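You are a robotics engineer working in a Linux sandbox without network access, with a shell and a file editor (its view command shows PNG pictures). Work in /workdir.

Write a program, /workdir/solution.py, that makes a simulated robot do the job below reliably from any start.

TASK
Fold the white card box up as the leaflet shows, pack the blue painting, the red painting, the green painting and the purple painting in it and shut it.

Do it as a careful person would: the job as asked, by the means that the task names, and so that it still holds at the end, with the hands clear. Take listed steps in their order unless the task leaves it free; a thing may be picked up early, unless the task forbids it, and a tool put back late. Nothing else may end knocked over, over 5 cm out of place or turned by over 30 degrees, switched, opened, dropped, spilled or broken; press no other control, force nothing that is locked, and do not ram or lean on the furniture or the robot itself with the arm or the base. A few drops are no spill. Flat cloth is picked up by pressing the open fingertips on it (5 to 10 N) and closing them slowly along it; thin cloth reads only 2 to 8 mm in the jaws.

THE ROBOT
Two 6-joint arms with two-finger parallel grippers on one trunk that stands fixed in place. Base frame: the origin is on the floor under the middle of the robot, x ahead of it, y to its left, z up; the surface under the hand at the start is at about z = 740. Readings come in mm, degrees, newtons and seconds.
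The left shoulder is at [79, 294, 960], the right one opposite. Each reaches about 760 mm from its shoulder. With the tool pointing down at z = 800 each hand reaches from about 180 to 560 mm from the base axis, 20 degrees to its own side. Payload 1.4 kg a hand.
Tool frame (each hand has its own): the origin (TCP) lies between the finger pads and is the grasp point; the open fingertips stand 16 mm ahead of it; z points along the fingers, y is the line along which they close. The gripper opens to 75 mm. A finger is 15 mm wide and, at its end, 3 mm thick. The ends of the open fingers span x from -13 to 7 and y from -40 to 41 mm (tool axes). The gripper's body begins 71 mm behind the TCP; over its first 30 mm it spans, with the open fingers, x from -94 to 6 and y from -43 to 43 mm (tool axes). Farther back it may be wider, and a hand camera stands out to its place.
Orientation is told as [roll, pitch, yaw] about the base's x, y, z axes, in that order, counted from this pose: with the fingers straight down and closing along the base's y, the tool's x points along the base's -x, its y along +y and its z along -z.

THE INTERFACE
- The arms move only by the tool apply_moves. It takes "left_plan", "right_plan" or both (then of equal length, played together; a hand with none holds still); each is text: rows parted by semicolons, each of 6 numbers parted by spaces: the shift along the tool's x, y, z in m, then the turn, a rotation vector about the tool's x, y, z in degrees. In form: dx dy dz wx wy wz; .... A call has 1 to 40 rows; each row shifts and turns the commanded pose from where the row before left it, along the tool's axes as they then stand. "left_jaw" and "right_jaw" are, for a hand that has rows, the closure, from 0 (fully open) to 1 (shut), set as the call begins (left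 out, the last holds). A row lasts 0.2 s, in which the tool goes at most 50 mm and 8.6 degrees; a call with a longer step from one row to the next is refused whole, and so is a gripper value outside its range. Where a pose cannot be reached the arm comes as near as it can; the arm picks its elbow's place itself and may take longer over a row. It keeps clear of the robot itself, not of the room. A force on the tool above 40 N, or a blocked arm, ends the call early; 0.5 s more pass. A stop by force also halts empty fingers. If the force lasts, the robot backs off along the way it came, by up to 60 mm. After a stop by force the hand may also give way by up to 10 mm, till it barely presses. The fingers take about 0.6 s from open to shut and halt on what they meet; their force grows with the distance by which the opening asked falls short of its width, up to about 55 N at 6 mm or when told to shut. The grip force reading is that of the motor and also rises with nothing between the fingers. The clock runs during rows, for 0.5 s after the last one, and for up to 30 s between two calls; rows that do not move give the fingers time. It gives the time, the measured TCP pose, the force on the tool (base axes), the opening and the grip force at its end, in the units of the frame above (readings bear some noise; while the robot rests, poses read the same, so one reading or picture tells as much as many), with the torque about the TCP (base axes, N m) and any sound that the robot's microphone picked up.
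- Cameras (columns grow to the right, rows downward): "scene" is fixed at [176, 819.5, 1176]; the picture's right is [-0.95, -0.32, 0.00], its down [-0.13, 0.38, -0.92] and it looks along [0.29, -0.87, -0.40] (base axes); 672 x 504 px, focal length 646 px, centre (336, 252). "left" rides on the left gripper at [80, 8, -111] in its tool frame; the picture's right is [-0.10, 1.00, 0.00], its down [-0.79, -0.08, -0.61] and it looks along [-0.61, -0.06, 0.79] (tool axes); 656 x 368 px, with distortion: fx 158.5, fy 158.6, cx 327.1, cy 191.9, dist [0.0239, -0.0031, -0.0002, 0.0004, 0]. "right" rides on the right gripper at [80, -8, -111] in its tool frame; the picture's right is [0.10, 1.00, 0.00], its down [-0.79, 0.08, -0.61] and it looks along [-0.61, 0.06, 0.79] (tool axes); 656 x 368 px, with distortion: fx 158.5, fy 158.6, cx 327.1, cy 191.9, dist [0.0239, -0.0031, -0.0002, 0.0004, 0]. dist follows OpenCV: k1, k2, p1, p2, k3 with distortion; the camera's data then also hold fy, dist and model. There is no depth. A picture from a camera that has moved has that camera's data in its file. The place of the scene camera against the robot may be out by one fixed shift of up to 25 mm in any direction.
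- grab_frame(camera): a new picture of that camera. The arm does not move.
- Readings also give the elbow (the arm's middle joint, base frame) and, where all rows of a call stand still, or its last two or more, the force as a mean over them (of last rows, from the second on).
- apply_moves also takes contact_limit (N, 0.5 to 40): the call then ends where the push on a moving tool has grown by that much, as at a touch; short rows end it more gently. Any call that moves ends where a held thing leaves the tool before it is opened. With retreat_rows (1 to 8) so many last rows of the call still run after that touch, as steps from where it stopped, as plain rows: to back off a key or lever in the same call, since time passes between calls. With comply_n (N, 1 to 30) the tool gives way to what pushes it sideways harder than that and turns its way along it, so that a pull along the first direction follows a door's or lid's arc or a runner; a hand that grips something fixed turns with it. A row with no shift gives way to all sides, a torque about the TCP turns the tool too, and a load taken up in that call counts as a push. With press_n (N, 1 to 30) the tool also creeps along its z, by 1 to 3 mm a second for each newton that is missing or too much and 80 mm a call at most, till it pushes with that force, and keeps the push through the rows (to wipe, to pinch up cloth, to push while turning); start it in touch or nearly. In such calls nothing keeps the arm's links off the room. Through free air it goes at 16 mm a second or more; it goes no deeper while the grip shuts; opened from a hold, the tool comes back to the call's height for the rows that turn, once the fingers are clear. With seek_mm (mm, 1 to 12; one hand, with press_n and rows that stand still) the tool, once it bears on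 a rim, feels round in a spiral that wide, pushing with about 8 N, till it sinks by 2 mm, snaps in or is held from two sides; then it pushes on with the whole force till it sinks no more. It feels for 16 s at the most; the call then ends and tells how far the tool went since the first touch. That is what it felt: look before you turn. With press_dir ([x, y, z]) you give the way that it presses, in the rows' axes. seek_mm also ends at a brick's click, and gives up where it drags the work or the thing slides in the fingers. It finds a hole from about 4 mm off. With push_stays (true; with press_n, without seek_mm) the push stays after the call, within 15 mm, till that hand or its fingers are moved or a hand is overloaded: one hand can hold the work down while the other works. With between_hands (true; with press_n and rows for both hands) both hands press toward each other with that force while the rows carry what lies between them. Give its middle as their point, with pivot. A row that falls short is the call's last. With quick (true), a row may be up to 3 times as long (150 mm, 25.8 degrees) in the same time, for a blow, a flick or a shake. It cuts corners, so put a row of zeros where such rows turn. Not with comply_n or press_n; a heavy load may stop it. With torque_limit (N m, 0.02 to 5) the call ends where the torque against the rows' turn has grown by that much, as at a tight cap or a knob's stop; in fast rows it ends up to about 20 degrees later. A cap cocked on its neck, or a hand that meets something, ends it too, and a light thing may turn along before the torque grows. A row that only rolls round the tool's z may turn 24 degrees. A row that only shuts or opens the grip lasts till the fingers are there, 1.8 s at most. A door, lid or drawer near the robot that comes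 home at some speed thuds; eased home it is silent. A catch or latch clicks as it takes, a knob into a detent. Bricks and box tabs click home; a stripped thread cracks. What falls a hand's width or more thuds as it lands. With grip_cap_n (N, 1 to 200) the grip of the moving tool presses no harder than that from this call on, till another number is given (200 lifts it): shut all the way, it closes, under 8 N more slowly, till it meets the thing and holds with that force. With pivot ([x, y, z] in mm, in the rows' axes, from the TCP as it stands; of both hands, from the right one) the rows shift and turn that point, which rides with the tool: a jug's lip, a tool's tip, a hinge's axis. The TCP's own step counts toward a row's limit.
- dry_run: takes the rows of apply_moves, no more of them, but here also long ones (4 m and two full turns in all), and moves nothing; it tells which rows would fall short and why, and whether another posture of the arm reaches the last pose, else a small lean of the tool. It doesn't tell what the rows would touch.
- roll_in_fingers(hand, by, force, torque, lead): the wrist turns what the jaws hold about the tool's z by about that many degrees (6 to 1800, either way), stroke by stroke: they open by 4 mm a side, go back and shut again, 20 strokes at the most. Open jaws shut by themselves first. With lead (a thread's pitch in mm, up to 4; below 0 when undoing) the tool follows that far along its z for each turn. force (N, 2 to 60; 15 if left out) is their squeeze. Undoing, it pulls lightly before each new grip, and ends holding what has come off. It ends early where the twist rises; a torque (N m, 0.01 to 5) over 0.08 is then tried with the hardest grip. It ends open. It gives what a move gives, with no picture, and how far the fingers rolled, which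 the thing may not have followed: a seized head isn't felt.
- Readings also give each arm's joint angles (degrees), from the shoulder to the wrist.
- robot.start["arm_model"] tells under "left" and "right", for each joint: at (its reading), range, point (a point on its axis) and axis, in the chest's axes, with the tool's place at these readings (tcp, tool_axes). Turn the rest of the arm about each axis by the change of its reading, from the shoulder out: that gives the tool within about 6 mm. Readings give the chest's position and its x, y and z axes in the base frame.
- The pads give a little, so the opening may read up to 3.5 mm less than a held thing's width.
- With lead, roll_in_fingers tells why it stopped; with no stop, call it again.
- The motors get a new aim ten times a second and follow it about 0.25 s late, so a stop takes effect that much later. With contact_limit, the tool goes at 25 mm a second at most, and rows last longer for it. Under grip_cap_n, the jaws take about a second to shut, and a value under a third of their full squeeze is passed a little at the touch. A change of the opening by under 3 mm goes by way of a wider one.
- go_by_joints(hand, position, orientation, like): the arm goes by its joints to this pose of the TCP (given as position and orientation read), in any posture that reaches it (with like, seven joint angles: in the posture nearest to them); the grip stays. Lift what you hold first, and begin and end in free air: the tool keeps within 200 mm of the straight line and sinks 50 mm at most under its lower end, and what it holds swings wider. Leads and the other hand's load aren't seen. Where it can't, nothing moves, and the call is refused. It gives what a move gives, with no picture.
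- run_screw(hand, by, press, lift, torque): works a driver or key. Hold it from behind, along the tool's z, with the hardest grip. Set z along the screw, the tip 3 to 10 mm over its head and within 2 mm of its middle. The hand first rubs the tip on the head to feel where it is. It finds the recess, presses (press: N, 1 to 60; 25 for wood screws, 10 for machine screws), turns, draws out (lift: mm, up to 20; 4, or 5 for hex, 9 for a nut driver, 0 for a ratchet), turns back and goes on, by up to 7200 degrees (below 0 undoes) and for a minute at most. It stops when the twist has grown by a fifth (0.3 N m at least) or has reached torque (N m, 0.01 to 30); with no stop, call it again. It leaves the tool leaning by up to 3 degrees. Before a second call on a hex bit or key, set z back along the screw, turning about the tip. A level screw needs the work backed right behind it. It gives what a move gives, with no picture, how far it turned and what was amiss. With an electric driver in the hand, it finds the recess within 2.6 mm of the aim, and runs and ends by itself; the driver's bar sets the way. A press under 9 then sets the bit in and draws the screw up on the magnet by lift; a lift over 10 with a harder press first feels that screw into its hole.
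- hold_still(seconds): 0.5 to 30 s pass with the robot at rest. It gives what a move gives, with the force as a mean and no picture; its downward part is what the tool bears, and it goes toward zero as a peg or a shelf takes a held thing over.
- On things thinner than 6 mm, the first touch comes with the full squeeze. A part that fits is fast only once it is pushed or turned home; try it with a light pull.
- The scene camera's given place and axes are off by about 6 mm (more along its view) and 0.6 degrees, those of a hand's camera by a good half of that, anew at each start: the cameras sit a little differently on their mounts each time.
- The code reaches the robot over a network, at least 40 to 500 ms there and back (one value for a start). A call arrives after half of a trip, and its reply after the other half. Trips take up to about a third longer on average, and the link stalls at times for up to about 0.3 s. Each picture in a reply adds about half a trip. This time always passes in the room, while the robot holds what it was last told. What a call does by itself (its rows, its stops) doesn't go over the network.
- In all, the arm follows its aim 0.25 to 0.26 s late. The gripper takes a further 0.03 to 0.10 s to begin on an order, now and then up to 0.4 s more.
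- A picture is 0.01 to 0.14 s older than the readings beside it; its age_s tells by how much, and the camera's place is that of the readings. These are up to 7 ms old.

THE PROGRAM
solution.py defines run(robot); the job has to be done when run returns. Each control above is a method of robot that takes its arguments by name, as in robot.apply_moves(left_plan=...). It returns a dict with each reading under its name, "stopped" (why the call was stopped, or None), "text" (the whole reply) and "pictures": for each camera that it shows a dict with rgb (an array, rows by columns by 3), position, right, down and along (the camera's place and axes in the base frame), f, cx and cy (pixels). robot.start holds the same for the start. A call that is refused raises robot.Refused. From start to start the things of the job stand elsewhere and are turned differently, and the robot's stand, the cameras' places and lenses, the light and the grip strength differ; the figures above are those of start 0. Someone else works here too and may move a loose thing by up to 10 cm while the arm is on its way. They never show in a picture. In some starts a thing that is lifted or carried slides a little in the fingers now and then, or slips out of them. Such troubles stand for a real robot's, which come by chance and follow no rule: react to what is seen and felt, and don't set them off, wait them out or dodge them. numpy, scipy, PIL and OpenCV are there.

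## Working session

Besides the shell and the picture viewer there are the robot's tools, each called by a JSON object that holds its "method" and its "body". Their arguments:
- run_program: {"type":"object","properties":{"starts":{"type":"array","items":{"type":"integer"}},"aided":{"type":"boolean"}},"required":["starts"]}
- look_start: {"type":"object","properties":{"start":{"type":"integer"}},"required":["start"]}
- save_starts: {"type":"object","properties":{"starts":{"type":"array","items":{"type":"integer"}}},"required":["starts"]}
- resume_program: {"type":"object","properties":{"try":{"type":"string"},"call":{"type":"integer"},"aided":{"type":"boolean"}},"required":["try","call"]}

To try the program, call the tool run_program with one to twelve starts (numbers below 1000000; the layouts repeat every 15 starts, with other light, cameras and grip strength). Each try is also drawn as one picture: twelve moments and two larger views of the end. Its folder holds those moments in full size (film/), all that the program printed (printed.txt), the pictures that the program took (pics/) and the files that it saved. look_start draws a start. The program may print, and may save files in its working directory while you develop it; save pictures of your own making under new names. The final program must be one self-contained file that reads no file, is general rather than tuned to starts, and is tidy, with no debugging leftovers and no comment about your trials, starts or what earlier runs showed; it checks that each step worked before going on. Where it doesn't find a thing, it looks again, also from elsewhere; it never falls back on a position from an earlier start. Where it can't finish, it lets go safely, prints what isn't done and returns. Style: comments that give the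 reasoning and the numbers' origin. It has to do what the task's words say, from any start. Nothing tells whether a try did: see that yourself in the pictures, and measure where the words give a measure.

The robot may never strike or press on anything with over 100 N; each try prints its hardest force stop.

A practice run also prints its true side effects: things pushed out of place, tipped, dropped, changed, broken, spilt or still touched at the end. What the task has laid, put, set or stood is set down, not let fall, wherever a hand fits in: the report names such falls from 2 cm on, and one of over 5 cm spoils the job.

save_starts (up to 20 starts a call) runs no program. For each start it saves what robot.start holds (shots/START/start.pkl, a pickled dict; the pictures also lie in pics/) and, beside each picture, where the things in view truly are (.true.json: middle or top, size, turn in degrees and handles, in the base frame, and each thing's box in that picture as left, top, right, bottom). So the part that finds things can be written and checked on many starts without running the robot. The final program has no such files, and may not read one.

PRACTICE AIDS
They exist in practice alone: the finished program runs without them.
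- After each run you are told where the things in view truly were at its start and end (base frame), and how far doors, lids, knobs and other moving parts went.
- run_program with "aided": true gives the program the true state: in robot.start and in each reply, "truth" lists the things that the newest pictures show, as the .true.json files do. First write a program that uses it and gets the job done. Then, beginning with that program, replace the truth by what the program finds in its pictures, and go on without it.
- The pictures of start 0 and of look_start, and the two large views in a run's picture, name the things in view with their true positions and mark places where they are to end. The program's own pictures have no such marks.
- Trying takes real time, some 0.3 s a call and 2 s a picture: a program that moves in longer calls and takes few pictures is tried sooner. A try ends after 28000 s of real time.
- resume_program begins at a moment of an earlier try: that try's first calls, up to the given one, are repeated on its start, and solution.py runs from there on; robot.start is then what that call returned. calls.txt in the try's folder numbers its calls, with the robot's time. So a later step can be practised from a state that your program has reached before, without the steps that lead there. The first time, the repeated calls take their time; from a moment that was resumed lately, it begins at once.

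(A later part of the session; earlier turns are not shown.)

```bash
cd /workdir/dev; cat p_arm.py p_cal.py
```

```text
# ---------------------------------------------------------------- the arms

STIFFNESS = np.array([80, 80, 80, 10, 10, 10]) * np.pi / 180
DEAD_BAND = np.array([0.28, 0.68, 0.55, 0.38, 0.4, 0.38])
BACKLASH = np.array([0.125, 0.03, 0.02, 0.03, 0.04, 0.03])
SAG = np.array([0, 0.04, 0.1, 0.4, 0.5, 0.5])
PLAY = np.array([0, 0, 0, 0.06, 0.06, 0.06])


class Trouble(Exception):
    """A step of the job did not work."""


class Stopped(Trouble):
    """The controller ended a move early."""


def jacobian(hand, q):
    T, points, axes = forward(hand, q)
    return np.vstack([np.cross(axes, T[:3, 3] - points).T * np.pi / 180, axes.T])


def weight_torque(hand, q):
    T, P, A = forward(hand, q)
    masses = np.array([0, 1.5, 1.0, 0.45, 0.4, 0.8])
    centres = np.array([P[0], (P[1] + P[2]) / 2, (P[2] + P[3]) / 2, (P[3] + P[4]) / 2, P[4], ap(T, [-35, 0, -105])])
    lever = np.cumsum((masses[:, None] * centres)[::-1], 0)[::-1] - np.cumsum(masses[::-1])[::-1, None] * P
    return -9.81e-3 * (A[:, 0] * lever[:, 1] - A[:, 1] * lever[:, 0])


class Arm:
    """What is known of one arm: its calibration, what it was told and where it has got to."""

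    def __init__(self, hand, start):
        self.hand = hand
        self.errors = np.zeros(12)
        self.local = np.eye(4)
        self.told = read_pose(start, hand)
        self.mount = inv(self.told) @ View(start['pictures'][hand]).given
        self.band, self.bias, self.trim = DEAD_BAND.copy(), np.zeros(6), np.zeros(6)
        self.way, self.slack, self.push = np.zeros(6), np.zeros(6), np.zeros(6)
        self.q = inverse(hand, self.told)[0]
        self.read(start)
        self.aim, self.sure = self.q.copy(), True

    def read(self, reply):
        q = inverse(self.hand, read_pose(reply, self.hand))[0]
        self.slack = np.clip(self.slack + (q - self.q) / 0.25, -1, 1)
        self.q = q
        self.force = np.array(reply[self.hand + '_wrist_force'], float)
        self.torque = np.array(reply[self.hand + '_torque'], float)
        self.width = reply[self.hand + '_gripper_width']

    def halt(self, moved):
        """After a stop the controller may aim at the measured pose; the force reading tells whether it does."""
        lag = inverse(self.hand, self.told)[0] - self.q
        felt = self.effort(self.q, -np.r_[self.force, 1000 * self.torque]) / STIFFNESS
        if moved or np.linalg.norm((lag - felt) * STIFFNESS) > np.linalg.norm(felt * STIFFNESS) + 1:
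            self.told, self.aim = forward(self.hand, self.q + felt * (np.linalg.norm(self.force) > 6))[0], self.q.copy()
            self.push, self.trim = np.zeros(6), np.zeros(6)
        self.sure = False

    def effort(self, q, push):
        """The joint torques that make the fingertips exert a force (N) and a moment (N mm)."""
        J = jacobian(self.hand, q)
        return J[:3].T @ push[:3] * (0.18 / np.pi) + J[3:].T @ push[3:] / 1000

    def give(self, q, slack, effort):
        torque = weight_torque(self.hand, q) - effort
        return SAG * torque + PLAY * np.tanh(torque / 0.1) - BACKLASH * slack

    def stand(self, errors):
        base = tf(None, arm_base(self.hand))
        return nudge(base, errors[6:]) @ inv(base)

    def model(self, links, errors):
        return self.stand(errors) @ forward(self.hand, links + errors[:6])[0]

    @property
    def links(self):
        lag = inverse(self.hand, self.told)[0] - self.q - self.bias
        return self.q + self.give(self.q, self.slack, STIFFNESS * (lag - np.clip(lag, -self.band, self.band)))

    @property
    def pose(self):
        return self.local @ self.model(self.links, self.errors)

    @property
    def goal(self):
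        return self.local @ self.model(self.aim + self.give(self.aim, self.way, self.effort(self.aim, self.push)), self.errors)

    def joints(self, G, push=np.zeros(6)):
        """The joint readings at which the fingertips truly are at G, and the room left to the joints' ends."""
        q, room = inverse(self.hand, inv(self.local @ self.stand(self.errors)) @ G)
        q = q - self.errors[:6]
        q = q - self.give(q, self.way, self.effort(q, push))
        return q, min(room, (q - LIMITS[:, 0]).min(), (LIMITS[:, 1] - q).min())

    def room(self, G):
        """Degrees to spare at G; 3 mm from the trunk count as one."""
        q, room = self.joints(G)
        return min(room, trunk_room(self.hand, q) / 3 - 3)

    def bearable(self, q, push, stuck=False):
        """The push, cut down to what the controller lets pass, if need be with the arm `stuck` where it is.

        It calls the arm blocked once the command lies 80 mm (50 mm and 4 mm a newton under load, 150 mm at most) or 28 degrees of a joint beyond it.
        """
        share = np.linspace(0, 1, 41)
        turn = share[:, None] * self.effort(q, push) / STIFFNESS + stuck * (q - self.q)
        lag = np.linalg.norm(turn @ jacobian(self.hand, q)[:3].T, axis=1)
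        fits = (lag < np.clip(30 + 4 * share * np.linalg.norm(push[:3]), 62, 128) + 8 * stuck) & (np.abs(turn).max(1) < 25)
        return push * share[fits].max(initial=0)

    def hardest(self, G):
        return self.bearable(self.joints(G)[0], np.r_[40 * Z, 0, 0, 0])[2]

    def order(self, q, push):
        """The pose to command so that the joints come to rest at q while the fingertips exert `push`."""
        free = q + self.effort(q, push) / STIFFNESS
        self.way = np.clip(self.way + (free - self.aim - self.effort(self.aim, self.push) / STIFFNESS) / 0.12, -1, 1)
        self.aim, self.push = q, push
        q = np.clip(free + self.band * self.way + self.bias + self.trim, LIMITS[:, 0] + 1.5, LIMITS[:, 1] - 1.5)
        q[2] = max(q[2], 24.0)
        return forward(self.hand, q)[0]

    def learn(self):
        """After a long free move, what is left of the error tunes the friction and weight terms."""
        error = np.clip(self.aim - self.q + self.trim, -0.6, 0.6)
        self.band = np.clip(self.band + 0.12 * error * self.way, 0.6 * DEAD_BAND, 1.6 * DEAD_BAND)
        self.bias = np.clip(self.bias + 0.2 * error, -0.8, 0.8)


def row(A, B):
    D = inv(A @ tf(None, -TIP * Z)) @ B @ tf(None, -TIP * Z)
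    return D[:3, 3], rotvec(D[:3, :3])


# Balls (link, x, y, z, radius) that cover an arm with the margin that its controller keeps, as dry_run tells it.
BALLS = np.array([(0, 0, 0, 264, 50), (0, 0, 0, 204, 52), (1, 16, 0, 60, 80), (1, 120, 0, 60, 28), (1, 175, 0, 60, 30), (1, 229, 0, 62, 45),
                  (1, 252, 0, 62, 45), (2, 22, 0, 0, 42), (2, 84, 0, 46, 25), (2, 55, 0, 71, 30), (3, -10, 0, 5, 29), (3, 5, 0, 72, 30),
                  (4, -45, 0, -164, 30), (4, -45, 0, -110, 40), (4, 82, 0, -128, 26), (4, 43, 0, -140, 12), (4, -45, 0, -60, 25)]
                 + [(4, x, side * y, z, r) for side in (1, -1) for x, y, z, r in ((3, 55, -76, 10), (-45, 52, -80, 13), (-85, 53, -76, 12), (-15, 36, -20, 15))], float)


def balls(hand, q):
    F = link_frames(hand, q)[BALLS[:, 0].astype(int)]
    return np.einsum('kij,kj->ki', F[:, :3, :3], BALLS[:, 1:4]) + F[:, :3, 3]


def apart(joints):
    """The least room between the two arms at these joint angles."""
    return (cdist(*(balls(hand, joints[hand]) for hand in HANDS)) - BALLS[:, 4] - BALLS[:, 4:]).min()


def trunk_room(hand, q):
    """The room between an arm and the robot's pedestal, which is guarded out to x = 160, |y| = 250, z = 870."""
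    P = balls(hand, q)
    beyond = np.c_[P[:, 0], np.abs(P[:, 1]), P[:, 2]] - [160, 250, 870]
    return (np.linalg.norm(np.maximum(beyond, 0), axis=1) + np.minimum(beyond.max(1), 0) - BALLS[:, 4]).min()


class Rig:
    """Both arms, moved in true poses of the point between their fingertips."""

    def __init__(self, robot):
        self.robot = robot
        self.arms = {hand: Arm(hand, robot.start) for hand in HANDS}
        self.heard = ''

    def __getitem__(self, hand):
        return self.arms[hand]

    def play(self, plans, jaws=None, **options):
        """Runs lists of (joint angles, push), one for each row."""
        count = max(len(plan) for plan in plans.values())
        orders = {h: [self[h].told] + [self[h].order(*plan[min(i, len(plan) - 1)]) for i in range(count)] for h, plan in plans.items()}
        steps = []
        for i in range(count):
            n = int(np.ceil(max(max(np.linalg.norm(d) / 48, np.linalg.norm(w) / 8.3, 1e-6) for d, w in (row(*o[i:i + 2]) for o in orders.values()))))
            steps += [{h: blend(o[i], o[i + 1], (k + 1) / n) for h, o in orders.items()} for k in range(n)]
        for first in range(0, len(steps), 40):
            call = dict(options)
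            for hand in plans:
                poses = [self[hand].told] + [step[hand] for step in steps[first:first + 40]]
                call[hand + '_plan'] = ';'.join('%.6f %.6f %.6f %.4f %.4f %.4f' % (*d / 1000, *w) for d, w in map(row, poses, poses[1:]))
                self[hand].told = poses[-1]
                if jaws and hand in jaws:
                    call[hand + '_jaw'] = float(np.clip(1 - jaws[hand] / 75.0, 0, 1))
            reply = self.robot.apply_moves(**call)
            self.heard += reply['text']
            for arm in self.arms.values():
                arm.read(reply)
            note(self, plans, reply)
            if reply['stopped'] or 'out of reach' in reply['text']:
                for hand, arm in self.arms.items():
                    arm.halt(hand in plans)
                raise Stopped(reply['stopped'] or 'a place is out of reach')

    def move(self, paths, jaws=None, mm=10.0, deg=5.0, rest=0, **options):
        """Straight lines through each hand's waypoints: poses, or pairs of a pose and the push there."""
        paths = {h: [(w[0], np.r_[w[1], 0, 0, 0][:6]) if isinstance(w, tuple) else (w, np.zeros(6)) for w in (p if isinstance(p, list) else [p])] for h, p in paths.items()}
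        plans = {h: [] for h in paths}
        here = {h: (self[h].goal, self[h].push) for h in paths}
        for i in range(max(len(p) for p in paths.values())):
            there = {h: p[min(i, len(p) - 1)] for h, p in paths.items()}
            n = int(np.ceil(max(max(np.linalg.norm(there[h][0][:3, 3] - here[h][0][:3, 3]) / mm, 1e-6,
                                    np.linalg.norm(rotvec(here[h][0][:3, :3].T @ there[h][0][:3, :3])) / deg,
                                    np.linalg.norm(there[h][1][:3] - here[h][1][:3]) / 2.5) for h in paths)))
            for h in paths:
                for t in np.arange(1, n + 1) / n:
                    push = here[h][1] * (1 - t) + there[h][1] * t
                    q, room = self[h].joints(blend(here[h][0], there[h][0], t), push)
                    check(h, q, room)
                    if room < -4:
                        raise Trouble('a place is out of the %s arm\'s reach' % h)
                    plans[h].append((q, self[h].bearable(q, push)))
            here = there
        self.play({h: plan + plan[-1:] * rest for h, plan in plans.items()}, jaws, **options)

    def travel(self, goals, jaws=None, over=TABLE + 75):
        """Flies the hands together, in turn, or with one of them parked first: whichever keeps them apart."""
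        def gap(stages):
            at, least = {h: self[h].goal for h in HANDS}, np.inf
            for stage in stages:
                ends = [{h: self[h].joints(shifted(T, Z * max(0.0, over - T[2, 3])))[0] for h, T in poses.items()} for poses in (at, {**at, **stage})]
                least = min([least] + [apart({h: ends[0][h] * (1 - t) + ends[1][h] * t for h in HANDS}) + 25 * abs(2 * t - 1) ** 3 for t in np.linspace(0, 1, 13)])
                at.update(stage)
            return least
        final = {**{h: self[h].goal for h in HANDS}, **goals}
        ways = [[goals]] + [[{h: goals[h]} for h in order if h in goals] for order in (HANDS, HANDS[::-1])]
        ways += [[{a: PARK[a]}, {b: final[b]}, {a: final[a]}] for a, b in (HANDS, HANDS[::-1])]
        for stage in max(ways, key=lambda stages: min(gap(stages), 30) - len(stages)):
            self.fly(stage, {h: w for h, w in (jaws or {}).items() if h in stage}, over)

    def fly(self, goals, jaws=None, over=None):
        """Through free air by the joints; with `over`, by way of that height above both ends."""
        legs = {}
        for hand, G in goals.items():
            arm = self[hand]
            arm.trim = np.zeros(6)
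            ends = [arm.goal, G]
            if over:
                ends[1:1] = [shifted(T, Z * max(0.0, over - T[2, 3])) for T in ends]
            legs[hand] = [arm.aim] + [arm.joints(T)[0] for T in ends[1:]]
            check(hand, *arm.joints(G))
            if arm.joints(G)[1] < -4:
                raise Trouble('a place is out of the %s arm\'s reach' % hand)
        plans = {hand: [] for hand in goals}
        for i in range(3 if over else 1):
            n = int(np.ceil(max(np.max(np.abs(leg[i + 1] - leg[i]) / [4, 4, 5, 7, 7, 8]) for leg in legs.values()))) + 1
            for hand, leg in legs.items():
                ease = [1 - (1 - t) ** 1.4 if i == (2 if over else 0) else t for t in np.arange(1, n + 1) / n]
                plans[hand] += [(leg[i] + (leg[i + 1] - leg[i]) * t, np.zeros(6)) for t in ease]
        self.play(plans, jaws)
        for hand in goals:
            arm = self[hand]
            if not getattr(arm, 'sure', True):
                turn = Ro.from_matrix(arm.told[:3, :3] @ DOWN).as_euler('xyz', degrees=True)
                arm.read(self.robot.go_by_joints(hand=hand, position=ap(arm.told, -TIP * Z).tolist(), orientation=turn.tolist()))
                arm.sure = True
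                say('resync', hand, inverse(hand, arm.told)[0] - arm.q)
            arm.learn()

    def settle(self, *hands, within=1.0, tries=4):
        """Works off the error that friction has left, in free air."""
        for _ in range(tries):
            off = [h for h in hands if np.linalg.norm(self[h].pose[:3, 3] - self[h].goal[:3, 3]) > within]
            if not off:
                break
            for hand in off:
                arm = self[hand]
                error = arm.aim - arm.q
                wrong = np.abs(error) * np.linalg.norm(jacobian(hand, arm.q)[:3], axis=0) > 0.45 * within
                turned = wrong & (error * arm.way < 0)
                arm.trim = np.clip(arm.trim + np.where(turned, -0.25 * arm.band * np.sign(error), 0.8 * error * wrong), -1.5, 1.5)
                arm.way = np.where(wrong, np.sign(error), arm.way)
            self.play({h: [(self[h].aim, self[h].push)] for h in off})

    def look(self, camera):
        view = View(self.robot.grab_frame(camera=camera)['pictures'][camera])
        if camera in HANDS:
            view.pose = self[camera].pose @ self[camera].mount
        shot(self, camera, view)
        return view


# ---------------------------------------------------------------- calibration

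def find_blank(views):
    """The flat blank's rough place from whichever of these pictures shows it best."""
    best = (0.0, None)
    for view in views:
        score, B = match_blank(view, (450, 0), 260, np.arange(0, 360, 6), scale=8.0)
        score, B = match_blank(view, B[:2, 3], 16, yaw_of(B) + np.arange(-6, 6.1, 1.5))
        C, _, support, _ = fit_edges(view, inv(B) @ view.pose, {}, np.diag([2, 2, 2, 12, 12, 12.0]) ** 2, reaches=(10, 7, 4, 2))
        fraction, hits = share(support)
        if fraction > 0.6 and hits * fraction > best[0]:
            best = (hits * fraction, level_pose(view.pose, C))
    return best[1]


def level_pose(camera, C):
    """The pose on the bench of a frame in which the camera stands at C."""
    R = rot(Z, yaw_of(camera @ inv(C)))
    return tf(R, [*(camera[:3, 3] - R @ C[:3, 3])[:2], TABLE])


def solve_arms(rig, B, sightings):
    """Both arms' errors and the blank's place, from each hand's poses as seen against the blank."""
    spread = np.tile([1.0, 1.0, 1.0, 3, 3, 3, 0.4, 0.4, 0.4, 8, 8, 4], 2)

    def place(x):
        return nudge(B, np.array([0, 0, x[24], x[25], x[26], 0]))

    def misses(x):
        out = [x[:24] / spread, x[24:] / 100]
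        for hand, links, seen in sightings:
            k = 12 * HANDS.index(hand)
            T, S = rig[hand].model(links, x[k:k + 12]), place(x) @ seen
            out += [(T[:3, 3] - S[:3, 3]) / 0.6, rotvec(T[:3, :3] @ S[:3, :3].T) / 0.15]
        return np.concatenate(out)
    start = np.r_[rig['left'].errors, rig['right'].errors, 0, 0, 0]
    x = least_squares(misses, start, max_nfev=6).x
    fit = least_squares(misses, x, loss='soft_l1', f_scale=2.0, max_nfev=6)
    rig['left'].errors, rig['right'].errors = fit.x[:12], fit.x[12:24]
    return place(fit.x), np.abs(fit.fun[27:]).reshape(-1, 6).max(1)


def calibrate(rig, B):
    """Each hand looks at the flat blank from several postures; returns the blank's place."""
    sightings = []
    for hand in HANDS:
        arm, s = rig[hand], SIGN[hand]
        rig.fly({h: PARK[h] for h in HANDS if h != hand}, {h: 75 for h in HANDS})
        middle = ap(B, [0, 10, 0])
        heading = np.degrees(np.arctan2(*(middle - arm_base(hand))[1::-1]))
        marks, seen = [], []
        for k, (ahead, aside, height, turn, pitch, roll) in enumerate(SURVEY):
            R = rot(Z, heading)
            G = nearest_reachable(arm, tf(R @ tool([0, 0, 0], s * turn, pitch, s * roll)[:3, :3], middle + R @ [ahead, s * aside, height]))
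            rig.fly({hand: G})
            view = rig.look(hand)
            marks.append(fingertips(view, arm.mount))
            guess = B
            if k == 0:
                guess = match_blank(view, B[:2, 3], 60, yaw_of(B) + np.arange(-12, 12.1, 2))[1]
            C, _, support, _ = fit_edges(view, inv(guess) @ view.pose, {}, np.diag([3, 3, 3, 10, 10, 10.0]) ** 2, reaches=(16, 12, 8, 5, 3, 2, 2))
            say('survey', hand, k, share(support), marks[-1] is not None)
            if share(support)[0] > 0.7 and share(support)[1] > 50:
                seen.append((arm.links, C))
                B = solve_arms(rig, B, sightings + [(hand, links, C @ inv(arm.mount)) for links, C in seen])[0]
        marks = [m for m in marks if m is not None]
        if len(marks) < 2 or len(seen) < 4:
            raise Trouble('the blank was not seen well enough')
        rays = view.rays(np.median(marks, 0)) @ arm.mount[:3, :3].T
        across = [np.eye(3) - np.outer(r, r) / (r @ r) for r in rays]
        arm.mount[:3, 3] = np.linalg.solve(sum(across), sum(A @ mark for A, mark in zip(across, TIP_MARKS)))
        sightings += [(hand, links, C @ inv(arm.mount)) for links, C in seen]
        B, misses = solve_arms(rig, B, sightings)
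        say('cal', hand, arm.errors, arm.mount[:3, 3], misses, B[:3, 3], yaw_of(B), arm.band, arm.bias)
    return B


def nearest_reachable(arm, G, room=5.0):
    """G, drawn toward the arm and leant outward until the joints have room."""
    out = (G[:3, 3] - arm_base(arm.hand)) * [1, 1, 0]
    out /= np.linalg.norm(out)
    for k in range(25):
        T = shifted(about(np.cross(out, Z), 2.0 * k, G[:3, 3]) @ G, -2.0 * k * out)
        if arm.joints(T)[1] >= room:
            break
    return T


PARK = {hand: tool([300, -330 * SIGN[hand], 900], 20 * SIGN[hand]) for hand in HANDS}
SURVEY = [(-20, 0, 140, 0, 0, 0), (10, -70, 70, -70, 0, 0), (-40, -90, 60, -20, -5, 25), (-50, 0, 60, 0, -15, 0),
          (-10, 90, 60, 30, 0, -25), (10, 40, 70, 75, 5, 0), (50, 0, 80, 0, 22, 0)]
```

```bash
cd /workdir/dev; cat p_fold.py
```

```text
# ---------------------------------------------------------------- folding

def unit(deg):
    return np.array([np.cos(np.radians(deg)), 0.0, np.sin(np.radians(deg))])


def on_lid(wall, lid, r):
    """A point on the outside of the lid, r beyond its crease (r < 0: on the back wall), in the frame of the back wall's crease."""
    slope = wall + lid * (r > 0)
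    return CARD / 2 * (Z + unit(slope - 90)) + 43.3 * unit(wall) + r * unit(slope)


def behind(wall):
    """Where shut fingertips touch the back wall's outside, just under its top."""
    return CARD / 2 * Z + 39 * unit(wall) + np.interp(wall, [40, 80], [6, 4]) * unit(wall - 90)


def other(hand):
    return HANDS[1 - HANDS.index(hand)]


class Station:
    """A hand at work across a crease. Its frame has x outward over the flat panel, y along the crease and z up."""

    def __init__(self, arm, frame, gap, flip, pitch=0.0):
        self.arm, self.frame, self.gap, self.flip, self.pitch = arm, frame, gap, flip, pitch

    def pose(self, p, lean=0.0, finger=1.0):
        """The outer (1) or inner (-1) fingertip at p, the fingers pointing inward by `lean` degrees."""
        R = rot(Y, lean) @ rot(Z, 90 + 180 * self.flip) @ rot(Y, -self.pitch) @ DOWN
        corner = 6.0 * np.clip(self.pitch / 5, -1, 1)
        return self.frame @ tf(R, p - R @ [corner, (1 if self.flip else -1) * finger * self.gap / 2, 0])

    def tip(self, finger=1.0):
        corner = 6.0 * np.clip(self.pitch / 5, -1, 1)
        return ap(inv(self.frame) @ self.arm.pose, [corner, (1 if self.flip else -1) * finger * self.gap / 2, 0])

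    def at(self, p, lean=0.0, push=(0, 0, 0), finger=1.0):
        T = self.pose(np.asarray(p, float), lean, finger)
        force = self.frame[:3, :3] @ push
        return T, np.r_[force, np.cross(ap(self.frame, p) - T[:3, 3], force)]


def station(arm, frame, gap, places, pitch=0.0):
    """The way round, and the least change of pitch, at which the arm reaches all these (place, lean)."""
    def merit(s):
        room = min(arm.room(s.pose(np.array(p, float), *rest)) for p, *rest in places)
        return min(room, 10) - 0.1 * abs(s.pitch - pitch) + 0.01 * min(room, 40)
    return max((Station(arm, frame, gap, flip, p) for flip in (False, True) for p in range(-10, 36, 5)), key=merit)


def hand_points(gap):
    """Points on the outline of the fingers, the gripper's body and its camera."""
    fingers = [(x, side * (gap / 2 + 3 + 0.3 * d), -d) for d in (0, 8, 16, 24, 32, 40, 45, 50, 55, 70) for x in np.linspace(max(-95, -6 - d - 2.3 * max(0, d - 40)), 6, 2 + d // 7) for side in (-1, 1)]
    body = [(x, y, z) for x in range(-94, 7, 20) for y in (-43, 0, 43) for z in (-87, -117, -150)]
    camera = [(x, y, z) for x in (70, 105) for y in (-20, 20) for z in (-100, -135)]
    return np.array(fingers + body + camera, float)


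def hand_room(T, gap, panels):
    """How far the hand at T stays from these panels."""
    P, least = ap(T, hand_points(gap)), 50.0
    for into, low, high in panels:
        Q = ap(into, P)
        least = min(least, np.linalg.norm(Q - np.clip(Q, low, high), axis=1).min())
    return least


class Job:
    def __init__(self, rig, B):
        self.rig, self.B, self.angles = rig, B, {}
        self.held = None

    def crease(self, name, along=0.0):
        parent, point, axis = PANELS[name][:3]
        flat = tf(np.array([np.cross(Z, axis), -axis, Z]).T, np.array([*point, 0]) + np.abs(axis) * along)
        return self.B @ frames(self.angles)[parent] @ flat

    def spots(self, frame, across, along):
        """A grid of places in a crease's frame, in the floor's coordinates."""
        return [ap(inv(self.B) @ frame, [u, v, 0])[:2] for u in across for v in along]

    def nearer(self, frame):
        """The hand on whose side the frame's x points."""
        return 'left' if frame[1, 0] > 0 else 'right'

    def standing(self, coming=()):
        """For each panel that stands up, now or at one of the `coming` sets of angles: the move into its frame, and its bounds there."""
        out = {}
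        for change in ({}, *coming):
            for name, F in frames({**self.angles, **change}).items():
                outline = np.array(PANELS[name][3])
                if ap(F, np.c_[outline, 0 * outline[:, 0]])[:, 2].max() > 15:
                    out[name, F.tobytes()] = (inv(self.B @ F), np.r_[outline.min(0), CARD / 2], np.r_[outline.max(0), CARD / 2])
        return list(out.values())

    def stance(self, hand, poses, busy, force, coming):
        """Of these poses for a pressing hand, the one with most room to the other arm on its way, the joints' ends and the walls."""
        arm, push, panels = self.rig[hand], -force * np.r_[Z, 0, 0, 0], self.standing(coming)
        busy = np.array([balls(other(hand), self.rig[other(hand)].joints(T)[0]) for T in busy])

        def merit(T):
            q, room = arm.joints(T)
            if room < 3:
                return room - 100
            told = q + arm.effort(q, push) / STIFFNESS
            gaps = [(cdist(balls(hand, j), busy.reshape(-1, 3)) - BALLS[:, 4:] - np.tile(BALLS[:, 4], len(busy))).min() for j in (q, told)]
            room = min(room, inverse(hand, forward(hand, told)[0])[1], arm.room(shifted(T, 70 * Z)))
            least = min(*gaps, 3 * room, trunk_room(hand, told), 45, 25 + 100 * (arm.hardest(T) / force - 1))
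            return min(least, 3 * hand_room(T, 0, panels) - 6) + 10 * -T[2, 2]
        T = max(poses, key=merit)
        say('hold', ap(inv(self.B), T[:3, 3]), merit(T))
        return shifted(T, Z * (6 * abs(T[2, 0]) + 3 * abs(T[2, 1])))

    def bear_down(self, hand, T, force):
        force = min(force, self.rig[hand].hardest(T))
        say('force', force)
        push = -force * np.r_[Z, 0, 0, 0]
        self.rig.move({hand: [shifted(T, 20 * Z), shifted(T, 3 * Z)]}, mm=9)
        self.rig.move({hand: [(T, push * 2 / force), (T, push)]}, mm=3)
        self.held = (hand, T, push)

    def begin(self, hand, gap, path, spots, force=20.0, coming=()):
        """Brings a hand to the start of its path, and presses the other one's shut fingers on one of the spots."""
        holder = other(hand)
        tilts = [np.eye(3)] + [rot(rot(Z, a + yaw_of(self.B)) @ X, lean) for a in range(0, 360, 45) for lean in (15, 28)]
        heading = np.degrees(np.arctan2(*(self.B[:3, 3] - arm_base(holder))[1::-1]))
        T = self.stance(holder, (tf(tilt @ rot(Z, heading + turn) @ DOWN, ap(self.B, [*spot, CARD])) for spot in spots for turn in range(-90, 91, 30) for tilt in tilts), path, force, coming)
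        self.rig.travel({hand: path[0], holder: shifted(T, 60 * Z)}, {hand: gap, holder: 0})
        peek(self)
        self.bear_down(holder, T, force)

    def work(self, hand, path, jaws=None, **options):
        """Moves one hand while the other leans against half of its sideways push."""
        path = path if isinstance(path, list) else [path]
        holder, T, push = self.held
        return self.rig.move({hand: path, holder: [(T, push - np.r_[0.5 * w[1][:2], 0, 0, 0, 0]) for w in path]}, None if jaws is None else {hand: jaws}, **options)

    def let_go(self):
        holder, T, push = self.held
        self.rig.move({holder: [(T, 0.1 * push), shifted(T, 8 * Z), shifted(T, 20 * Z)]}, mm=5)
        self.rig.move({holder: shifted(T, 70 * Z)}, mm=15)
        self.held = None

    def sweep(self, s, place, need, start, end):
        """Pushes a panel round its crease, aiming a short stride ahead of the fingertip and as hard as it takes.

        For the angle a, place(a) gives the tip's place and the hand's lean, and need(a) the expected force. Returns the angle reached.
        """
        a, extra, tries = start, np.zeros(3), 0
        while a < end - 5 and tries < 4:
            aim = min(end, a + np.interp(a, [10, 70], [13, 20]))
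            p, lean = place(aim)
            T, push = s.at(p, lean, need((a + aim) / 2) + extra)
            self.work(s.arm.hand, (T, s.arm.bearable(s.arm.joints(T)[0], push, stuck=True)), mm=5, deg=4, rest=1)
            tip = s.tip()
            passed = [b for b in np.arange(start, aim + 40) if (tip - place(b)[0]) @ need(b) >= 0]
            reached = max(passed, default=start)
            extra = (0.5 if reached > a + 8 else 0.9) * extra + [0.14, 0, 0.3] * (p - tip)
            say('     sweep', aim, reached, p - tip, extra)
            a, tries = (reached, 0) if reached > a + 2 else (a, tries + 1)
        return a

    def crack(self, name, opposite, edge, width, along=0.0, top=33.0, squeeze=8.0):
        """Holds one panel flat and lifts the edge of the opposite one, so that the card between turns up."""
        frame, reach, lean = self.crease(opposite, along), edge + width, 8
        hand = self.nearer(frame)

        def arc(a, squeeze, out=0.0):
            return s.at((reach + out) * unit(a) - width * X, lean, min(a / 15, 1) * 250 / reach * unit(a + 90) - squeeze * unit(a))
        s = station(self.rig[hand], frame, 45, [((edge + 10, 0, 0), lean), (reach * unit(top) - width * X, lean)])
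        self.begin(hand, s.gap, [s.pose([edge + 9, 0, 50], lean), arc(0, 0)[0], arc(top, 0)[0]], self.spots(frame, [-width - 0.7 * edge], [0]))
        self.rig.move({hand: [s.at([edge + 9, 0, 20], lean), s.at([edge + 9, 0, 5], lean)]}, mm=9)
        self.rig.move({hand: s.at([edge + 9, 0, 0], lean, -2.5 * Z)}, mm=3)
        self.work(hand, s.at([edge, 0, 0], lean, -4 * Z - 4 * X), mm=3, rest=1)
        self.work(hand, s.at([edge, 0, 0], lean, -4 * Z - squeeze * X), mm=3)
        reached = 0.0
        for a, pace in ((0.06, 3), (0.3, 7), (0.52, 8), (0.75, 8), (1, 8)):
            self.work(hand, arc(a * top, squeeze), mm=pace)
            x, _, z = s.tip() + width * X
            if np.hypot(x, z) < reach - 18:
                self.work(hand, s.at((x - width, 0, z + 15), lean), mm=10)
                break
            reached = np.degrees(np.arctan2(z, x))
        else:
            self.work(hand, [arc(0.7 * top, squeeze), arc(0.4 * top, squeeze), arc(0.35 * top, 0, 3), arc(0.35 * top, 0, 16)], mm=10)
        self.let_go()
        say('crack', name, reached)
        return reached

    def fold(self, name, edge, strength, end, spots, along=0.0, lean=8.0):
        """Scoops up a cracked panel and presses it over to `end` degrees."""
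        frame = self.crease(name, along)
        hand = self.nearer(frame)

        def ramp(a):
            """The panel's edge rides up the finger's pad. The tip stays low, where the panel cannot give way all at once."""
            return CARD / 2 * (Z - unit(a + 90)) + edge * unit(a) - np.interp(a, [5, 22, 55], [3, 4.5, edge - 15]) * unit(58), 32

        def place(a):
            return CARD / 2 * (Z - unit(a + 90)) + np.interp(a, [100, 130], [edge - 11, edge - 9]) * unit(a), np.interp(a, [55, 80], [32, lean])

        def need(a):
            return strength * unit(np.interp(a, [55, 180], [150, 260]))
        s = station(self.rig[hand], frame, 30, [((edge + 9, 0, 0), 32), place(end)])
        self.begin(hand, s.gap, [s.pose([edge + 9, 0, 50], 32), s.pose(*place(90)), s.pose(*place(end))], spots)
        self.rig.move({hand: [s.at([edge + 9, 0, 20], 32), s.at([edge + 9, 0, 5], 32)]}, mm=9)
        self.rig.move({hand: s.at([edge + 9, 0, 1.5], 32, -1.5 * Z)}, mm=3)
        self.work(hand, s.at([edge - 3, 0, 1.5], 32, -strength * X - Z), mm=3.5, rest=1)
        reached = self.sweep(s, ramp, lambda a: 1.8 * strength * unit(np.interp(a, [15, 35], [152, 166])), 8, 55)
        if reached > 40:
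            self.work(hand, [s.at(*ramp(55), need(55)), s.at(*place(60), need(60))], mm=4)
            reached = self.sweep(s, place, need, 60, end)
        if reached > 160:
            self.work(hand, s.at(*place(end), 3 * need(end)), rest=1)
        back = [s.at(*place(a), 0.5 * need(a) * max(0, 1 - k / 3)) for k, a in enumerate(np.arange(reached - 18, 0.45 * reached, -18))]
        p = place(0.45 * reached)[0]
        self.work(hand, back + [s.at(p, lean), s.at(p + 40 * Z + 10 * X, lean)], mm=7)
        self.let_go()

    def tuck(self, name, end=164.0):
        """Grips an ear and turns it about its crease until it nearly meets its side wall."""
        side, (_, y), axis = PANELS[name][:3]
        frame = self.crease(side)
        hand, r = self.nearer(frame), 44 if name.startswith("ear") else 41
        way = np.sign(y * frame[:3, 1] @ self.B[:3, 1])
        s = Station(self.rig[hand], frame, 0, way < 0, 15)
        flat, wall = s.pose(np.array([2.0, way * (abs(y) + r), 23]), 4), self.B @ frames({side: 86})[side]

        def turned(e):
            return wall @ about(axis, e, [0, y, CARD / 2]) @ inv(wall) @ flat
        first = self.angles.get(name, 0.0)
        spots = self.spots(frame, [-125, -150], -way * np.array([0, 35, 105, 140])) + self.spots(frame, [-170], -way * np.array([105, 140]))
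        self.begin(hand, 30, [shifted(turned(first), 45 * Z)] + [turned(e) for e in np.linspace(first, end, 9)], spots, 18)
        self.rig.move({hand: turned(first)}, mm=9)
        self.rig.move({hand: turned(first)}, {hand: 0}, rest=3, grip_cap_n=25)
        self.rig.move({hand: [turned(e) for e in np.linspace(first, end, 12)[1:]]}, mm=8, deg=7.5, rest=2)
        self.rig.move({hand: [turned(e) for e in np.linspace(end, 92, 6)[1:]]}, mm=8, deg=7.5)
        self.drop_wall(hand, turned(92))
        self.let_go()

    def take_wall(self, s, moves=(), spots=None):
        """Grips the wall at a station, with the other hand holding one of the spots if any are given; returns the hand's pose."""
        hand, G = s.arm.hand, s.pose(np.array([2 + s.gap / 2, 0, 18]), 4)
        if spots:
            self.begin(hand, s.gap, [shifted(G, 50 * Z)] + [M @ G for M in moves], spots)
        else:
            self.rig.travel({hand: shifted(G, 50 * Z), other(hand): PARK[other(hand)]}, {hand: s.gap})
            peek(self, [hand])
        self.rig.move({hand: G}, mm=8)
        self.rig.move({hand: G}, {hand: 0}, rest=4, grip_cap_n=20)
        return G

    def handle(self, moves, hands=HANDS, sides=('sideR', 'sideL'), along=0.0):
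        """The station at a side wall from which an arm best follows these moves of the box, and its joints' room."""
        def room(s):
            G = s.pose(np.array([2 + s.gap / 2, 0, 18]), 4)
            return min(s.arm.room(T) for T in [shifted(G, 50 * Z)] + [M @ G for M in moves] + [shifted(moves[-1] @ G, 50 * Z)])
        options = [Station(self.rig[hand], self.crease(side, along), 36, flip, pitch) for hand in hands for side in sides for flip in (False, True) for pitch in (0, 12, 24)]
        s = max(options, key=lambda s: min(room(s), 25) - 0.4 * s.pitch)
        return s, room(s)

    def drop_wall(self, hand, G):
        self.rig.move({hand: G}, {hand: 30}, rest=1, grip_cap_n=200)
        self.rig.move({hand: G @ tf(None, -50 * Z)}, mm=12)

    def carry(self, target):
        """Slides the box to the target by a side wall, in two stages if no arm reaches all the way."""
        moves = [blend(self.B, target, t) @ inv(self.B) for t in np.linspace(0, 1, 7)]
        s, room = self.handle(moves)
        if room < 5 and abs(wrap(yaw_of(target) - yaw_of(self.B))) > 30:
            self.carry(blend(self.B, target, 0.5))
            return self.carry(target)
        G, hand = self.take_wall(s), s.arm.hand
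        self.rig.move({hand: [M @ G for M in moves[1:]]}, mm=10, deg=3.5)
        self.drop_wall(hand, moves[-1] @ G)
        self.B = target

    def heave(self, name, spots, hand, side, along, top=34.0):
        """Holds a panel flat at one of the spots and turns the tray up about that panel's crease, by a side wall."""
        frame = self.crease(name)
        moves = [frame @ about(Y, a, CARD / 2 * Z) @ inv(frame) for a in (0, top / 2, top)]
        G = self.take_wall(self.handle(moves, [hand], [side], along)[0], moves, spots)
        lever = np.linalg.norm(ap(inv(frame), G[:3, 3])[[0, 2]])

        def turned(a):
            M = frame @ about(Y, a, CARD / 2 * Z) @ inv(frame)
            return M @ G, (M[:3, 2] * (260 / lever + 0.4) + M[:3, :3] @ frame[:3, 0]) * min(a / 15, 1)
        self.work(hand, [turned(a * top) for a in (0.33, 0.67, 1)], mm=8, deg=3, rest=1)
        self.work(hand, [turned(a * top) for a in (0.67, 0.4)] + [(turned(0.3 * top)[0], np.zeros(3))], mm=8, deg=3)
        self.let_go()
        self.rig.move({hand: G}, mm=6, deg=3)
        self.drop_wall(hand, G)

    def front_station(self):
        frame = self.crease('front')
        hand = self.nearer(frame)
        s = station(self.rig[hand], frame, 30, [((100, 0, 0), 15), ((0, 0, 80), 5), ((45, 0, 15), -15)])
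        s.frame = shifted(frame, 8 * s.pose(np.zeros(3))[:3, 0] * [1, 1, 0])
        return s, hand

    def hold_for_front(self, s, path):
        self.begin(s.arm.hand, s.gap, path, [(x, y) for x in (-40, 0, 40) for y in (35, 50)])

    def crease_roll(self):
        """Lifts the front upright, grips its end and swings it back down, so that the wall's top creases bend; then presses them flat."""
        (s, hand), edge = self.front_station(), 91.3
        self.hold_for_front(s, [s.pose([edge + 10, 0, 50], 15), s.pose([0, 0, 80], 8), s.pose([15, 0, 58], 0), s.pose([34, 0, 3], -25, -1), s.pose([-20, 0, 50], 20, -1), s.pose([0, 0, 5], 0)])
        self.rig.move({hand: [s.at([edge + 10, 0, 20], 15), s.at([edge + 10, 0, 2], 15)]}, mm=8)
        for part in ((6,), (18, 30), (42, 54), (66, 78)):
            self.work(hand, [s.at(edge * unit(a) - [2.5, 0, min(10, 4 + a / 2)], np.interp(a, [50, 90], [15, 8]), min(a / 18, 1) * 2.6 * unit(a + 90) - np.interp(a, [30, 70], [3.5, 0]) * unit(a)) for a in part], mm=6, rest=1)
        s.gap = 16

        def bent(front, lean, force):
            return s.at(1.5 * Z + 34 * unit(front) + 1.5 * unit(front + 90), lean, force * unit(0.7 * front - 90), -1)
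        self.work(hand, s.at([-8, 0, 60], 4, -3 * X, -1), s.gap, mm=6)
        self.work(hand, s.at([-6, 0, 35], 0, -2 * X, -1), mm=6)
        s.gap = 20
        self.work(hand, [bent(*p) for p in ((72, -6, 1.5), (60, -12, 4), (45, -16, 8), (30, -20, 11), (15, -24, 13), (0, -25, 15))], s.gap, mm=4, rest=1)
        s.gap = 40
        self.work(hand, [bent(10, -5, 5), bent(25, 5, 0), s.at([25, 0, 50], 15, finger=-1), s.at([35, 0, 85], 20, finger=-1)], s.gap, mm=7)

    def roll_front(self):
        """Sweeps the inner wall over with the inner fingertip, the outer finger following to back the front wall, and pinches the two."""
        s, hand = self.front_station()
        s.gap = 40

        def touch(front, bend, r=29.0):
            return 1.5 * Z + 43.2 * unit(front) + 6.5 * unit(front + min(bend - 8, 90)) + r * unit(front + bend) + np.interp(bend, [60, 120], [4.5, 1.5]) * unit(front + bend - 90)
        first = touch(self.angles['front'], self.angles['inner'] + self.angles['top']) + 18 * X
        path = [s.pose(first + 45 * Z, 20, -1), s.pose(first, 20, -1), s.pose(touch(70, 70), 20, -1), s.pose(touch(90, 170), 0, -1)]
        if self.held:
            self.rig.move({hand: path[0]}, {hand: s.gap})
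        else:
            self.hold_for_front(s, path)
        self.rig.move({hand: path[1]}, mm=9)
        for front, bend, lean, force, way in ((45, 56, 20, 1.5, 180), (65, 68, 20, 3, 205), (78, 80, 20, 4.5, 232), (86, 92, 18, 6, 255), (89, 104, 14, 7.5, 268)):
            self.work(hand, s.at(touch(front, bend), lean, force * unit(way), -1), mm=4, rest=1)
        self.pinch_front(s, hand)

    def pinch_front(self, s, hand):
        s.gap = 32
        self.work(hand, [s.at([1.5, 0, z], lean, -8 * Z - X) for z, lean in ((31, 6), (25, 0))], s.gap, mm=4, rest=1)
        s.gap = 15
        self.work(hand, s.at([1.5, 0, 22], 0, -8 * Z - X), 0, mm=4, rest=3)
        s.gap = 29
        self.work(hand, [s.at([1.5, 0, z], 0, -press * Z - X) for z, press in ((20, 7), (5, 5))], s.gap, mm=4, rest=1)
        s.gap = 9.5
        self.work(hand, s.at([1.5, 0, 6], 0, -X), 0, mm=4, rest=3)
        self.seat_front(s, hand)

    def seat_front(self, s, hand):
        """Slides the lightly shut fingers down the wall until its tabs click, and presses them home."""
        self.rig.heard = ''
        for _ in range(3):
            self.work(hand, s.at([1.5, 0, 14], 0, 4 * Z), 0, mm=3, rest=2, grip_cap_n=9)
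            self.work(hand, s.at([1.5, 0, 3], 0, -18 * Z), 0, mm=3, rest=2, grip_cap_n=18)
            if 'click' in self.rig.heard:
                break
        wall, s.gap = s.tip(0)[0], 22
        self.work(hand, [s.at([wall, 0, z], 0, finger=0) for z in (6, 60)], s.gap, mm=9, grip_cap_n=200)
        s.gap = 4
        self.work(hand, [s.at([wall - 2, 0, z], 0, -press * Z, 0) for z, press in ((56, 0), (48, 1), (46, 26))], s.gap, mm=3, rest=1)
        self.work(hand, [s.at([wall - 2, 0, z], 0, finger=0) for z in (46, 75)], mm=8)
        self.let_go()

    def grasp(self, hand, P, target):
        """The hand's poses for taking a painting from P and leaving it at the target, leaning no more than the reach asks."""
        def best_way_round(T, pitch, roll):
            ways = [T @ tool([0, 0, 3 + 6 * unit(abs(pitch))[2] + 25 * unit(abs(roll))[2]], flip, pitch, roll) for flip in (0, 180)]
            return max(((min(self.rig[hand].room(shifted(G, h * Z)) for h in (0, 50)), G) for G in ways), key=lambda way: way[0])

        def option(pitch, roll):
            (a, G), (b, end) = best_way_round(P, pitch, roll), best_way_round(target, pitch, roll)
            return min(a, b, 6) - 0.08 * abs(pitch) - 0.5 * abs(roll), G, end
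        return max((option(p, r) for p in range(-30, 41, 10) for r in range(-12, 13, 4)), key=lambda o: o[0])[1:]

    def shift_painting(self, hand, P, target, height):
        G, end = self.grasp(hand, P, target)
        self.rig.travel({hand: shifted(G, 50 * Z), other(hand): PARK[other(hand)]}, {hand: 72})
        peek(self, [hand])
        self.rig.move({hand: shifted(G, 20 * Z)}, mm=10)
        self.rig.settle(hand, within=1.5)
        self.rig.move({hand: G}, mm=6)
        self.rig.move({hand: G}, {hand: 0}, rest=4, grip_cap_n=25)
        say('grip', self.rig[hand].width)
        lift = [shifted(T, Z * (height + TABLE - Q[2, 3])) for T, Q in ((G, P), (end, target))]
        self.rig.move({hand: lift[0]}, mm=10)
        self.rig.fly({hand: lift[1]})
        self.rig.move({hand: [shifted(end, 4 * Z), (end, -2 * Z)]}, mm=6)
        self.rig.move({hand: end}, {hand: 60}, rest=1, grip_cap_n=200)
        self.rig.move({hand: shifted(end, 55 * Z)}, mm=12)
```

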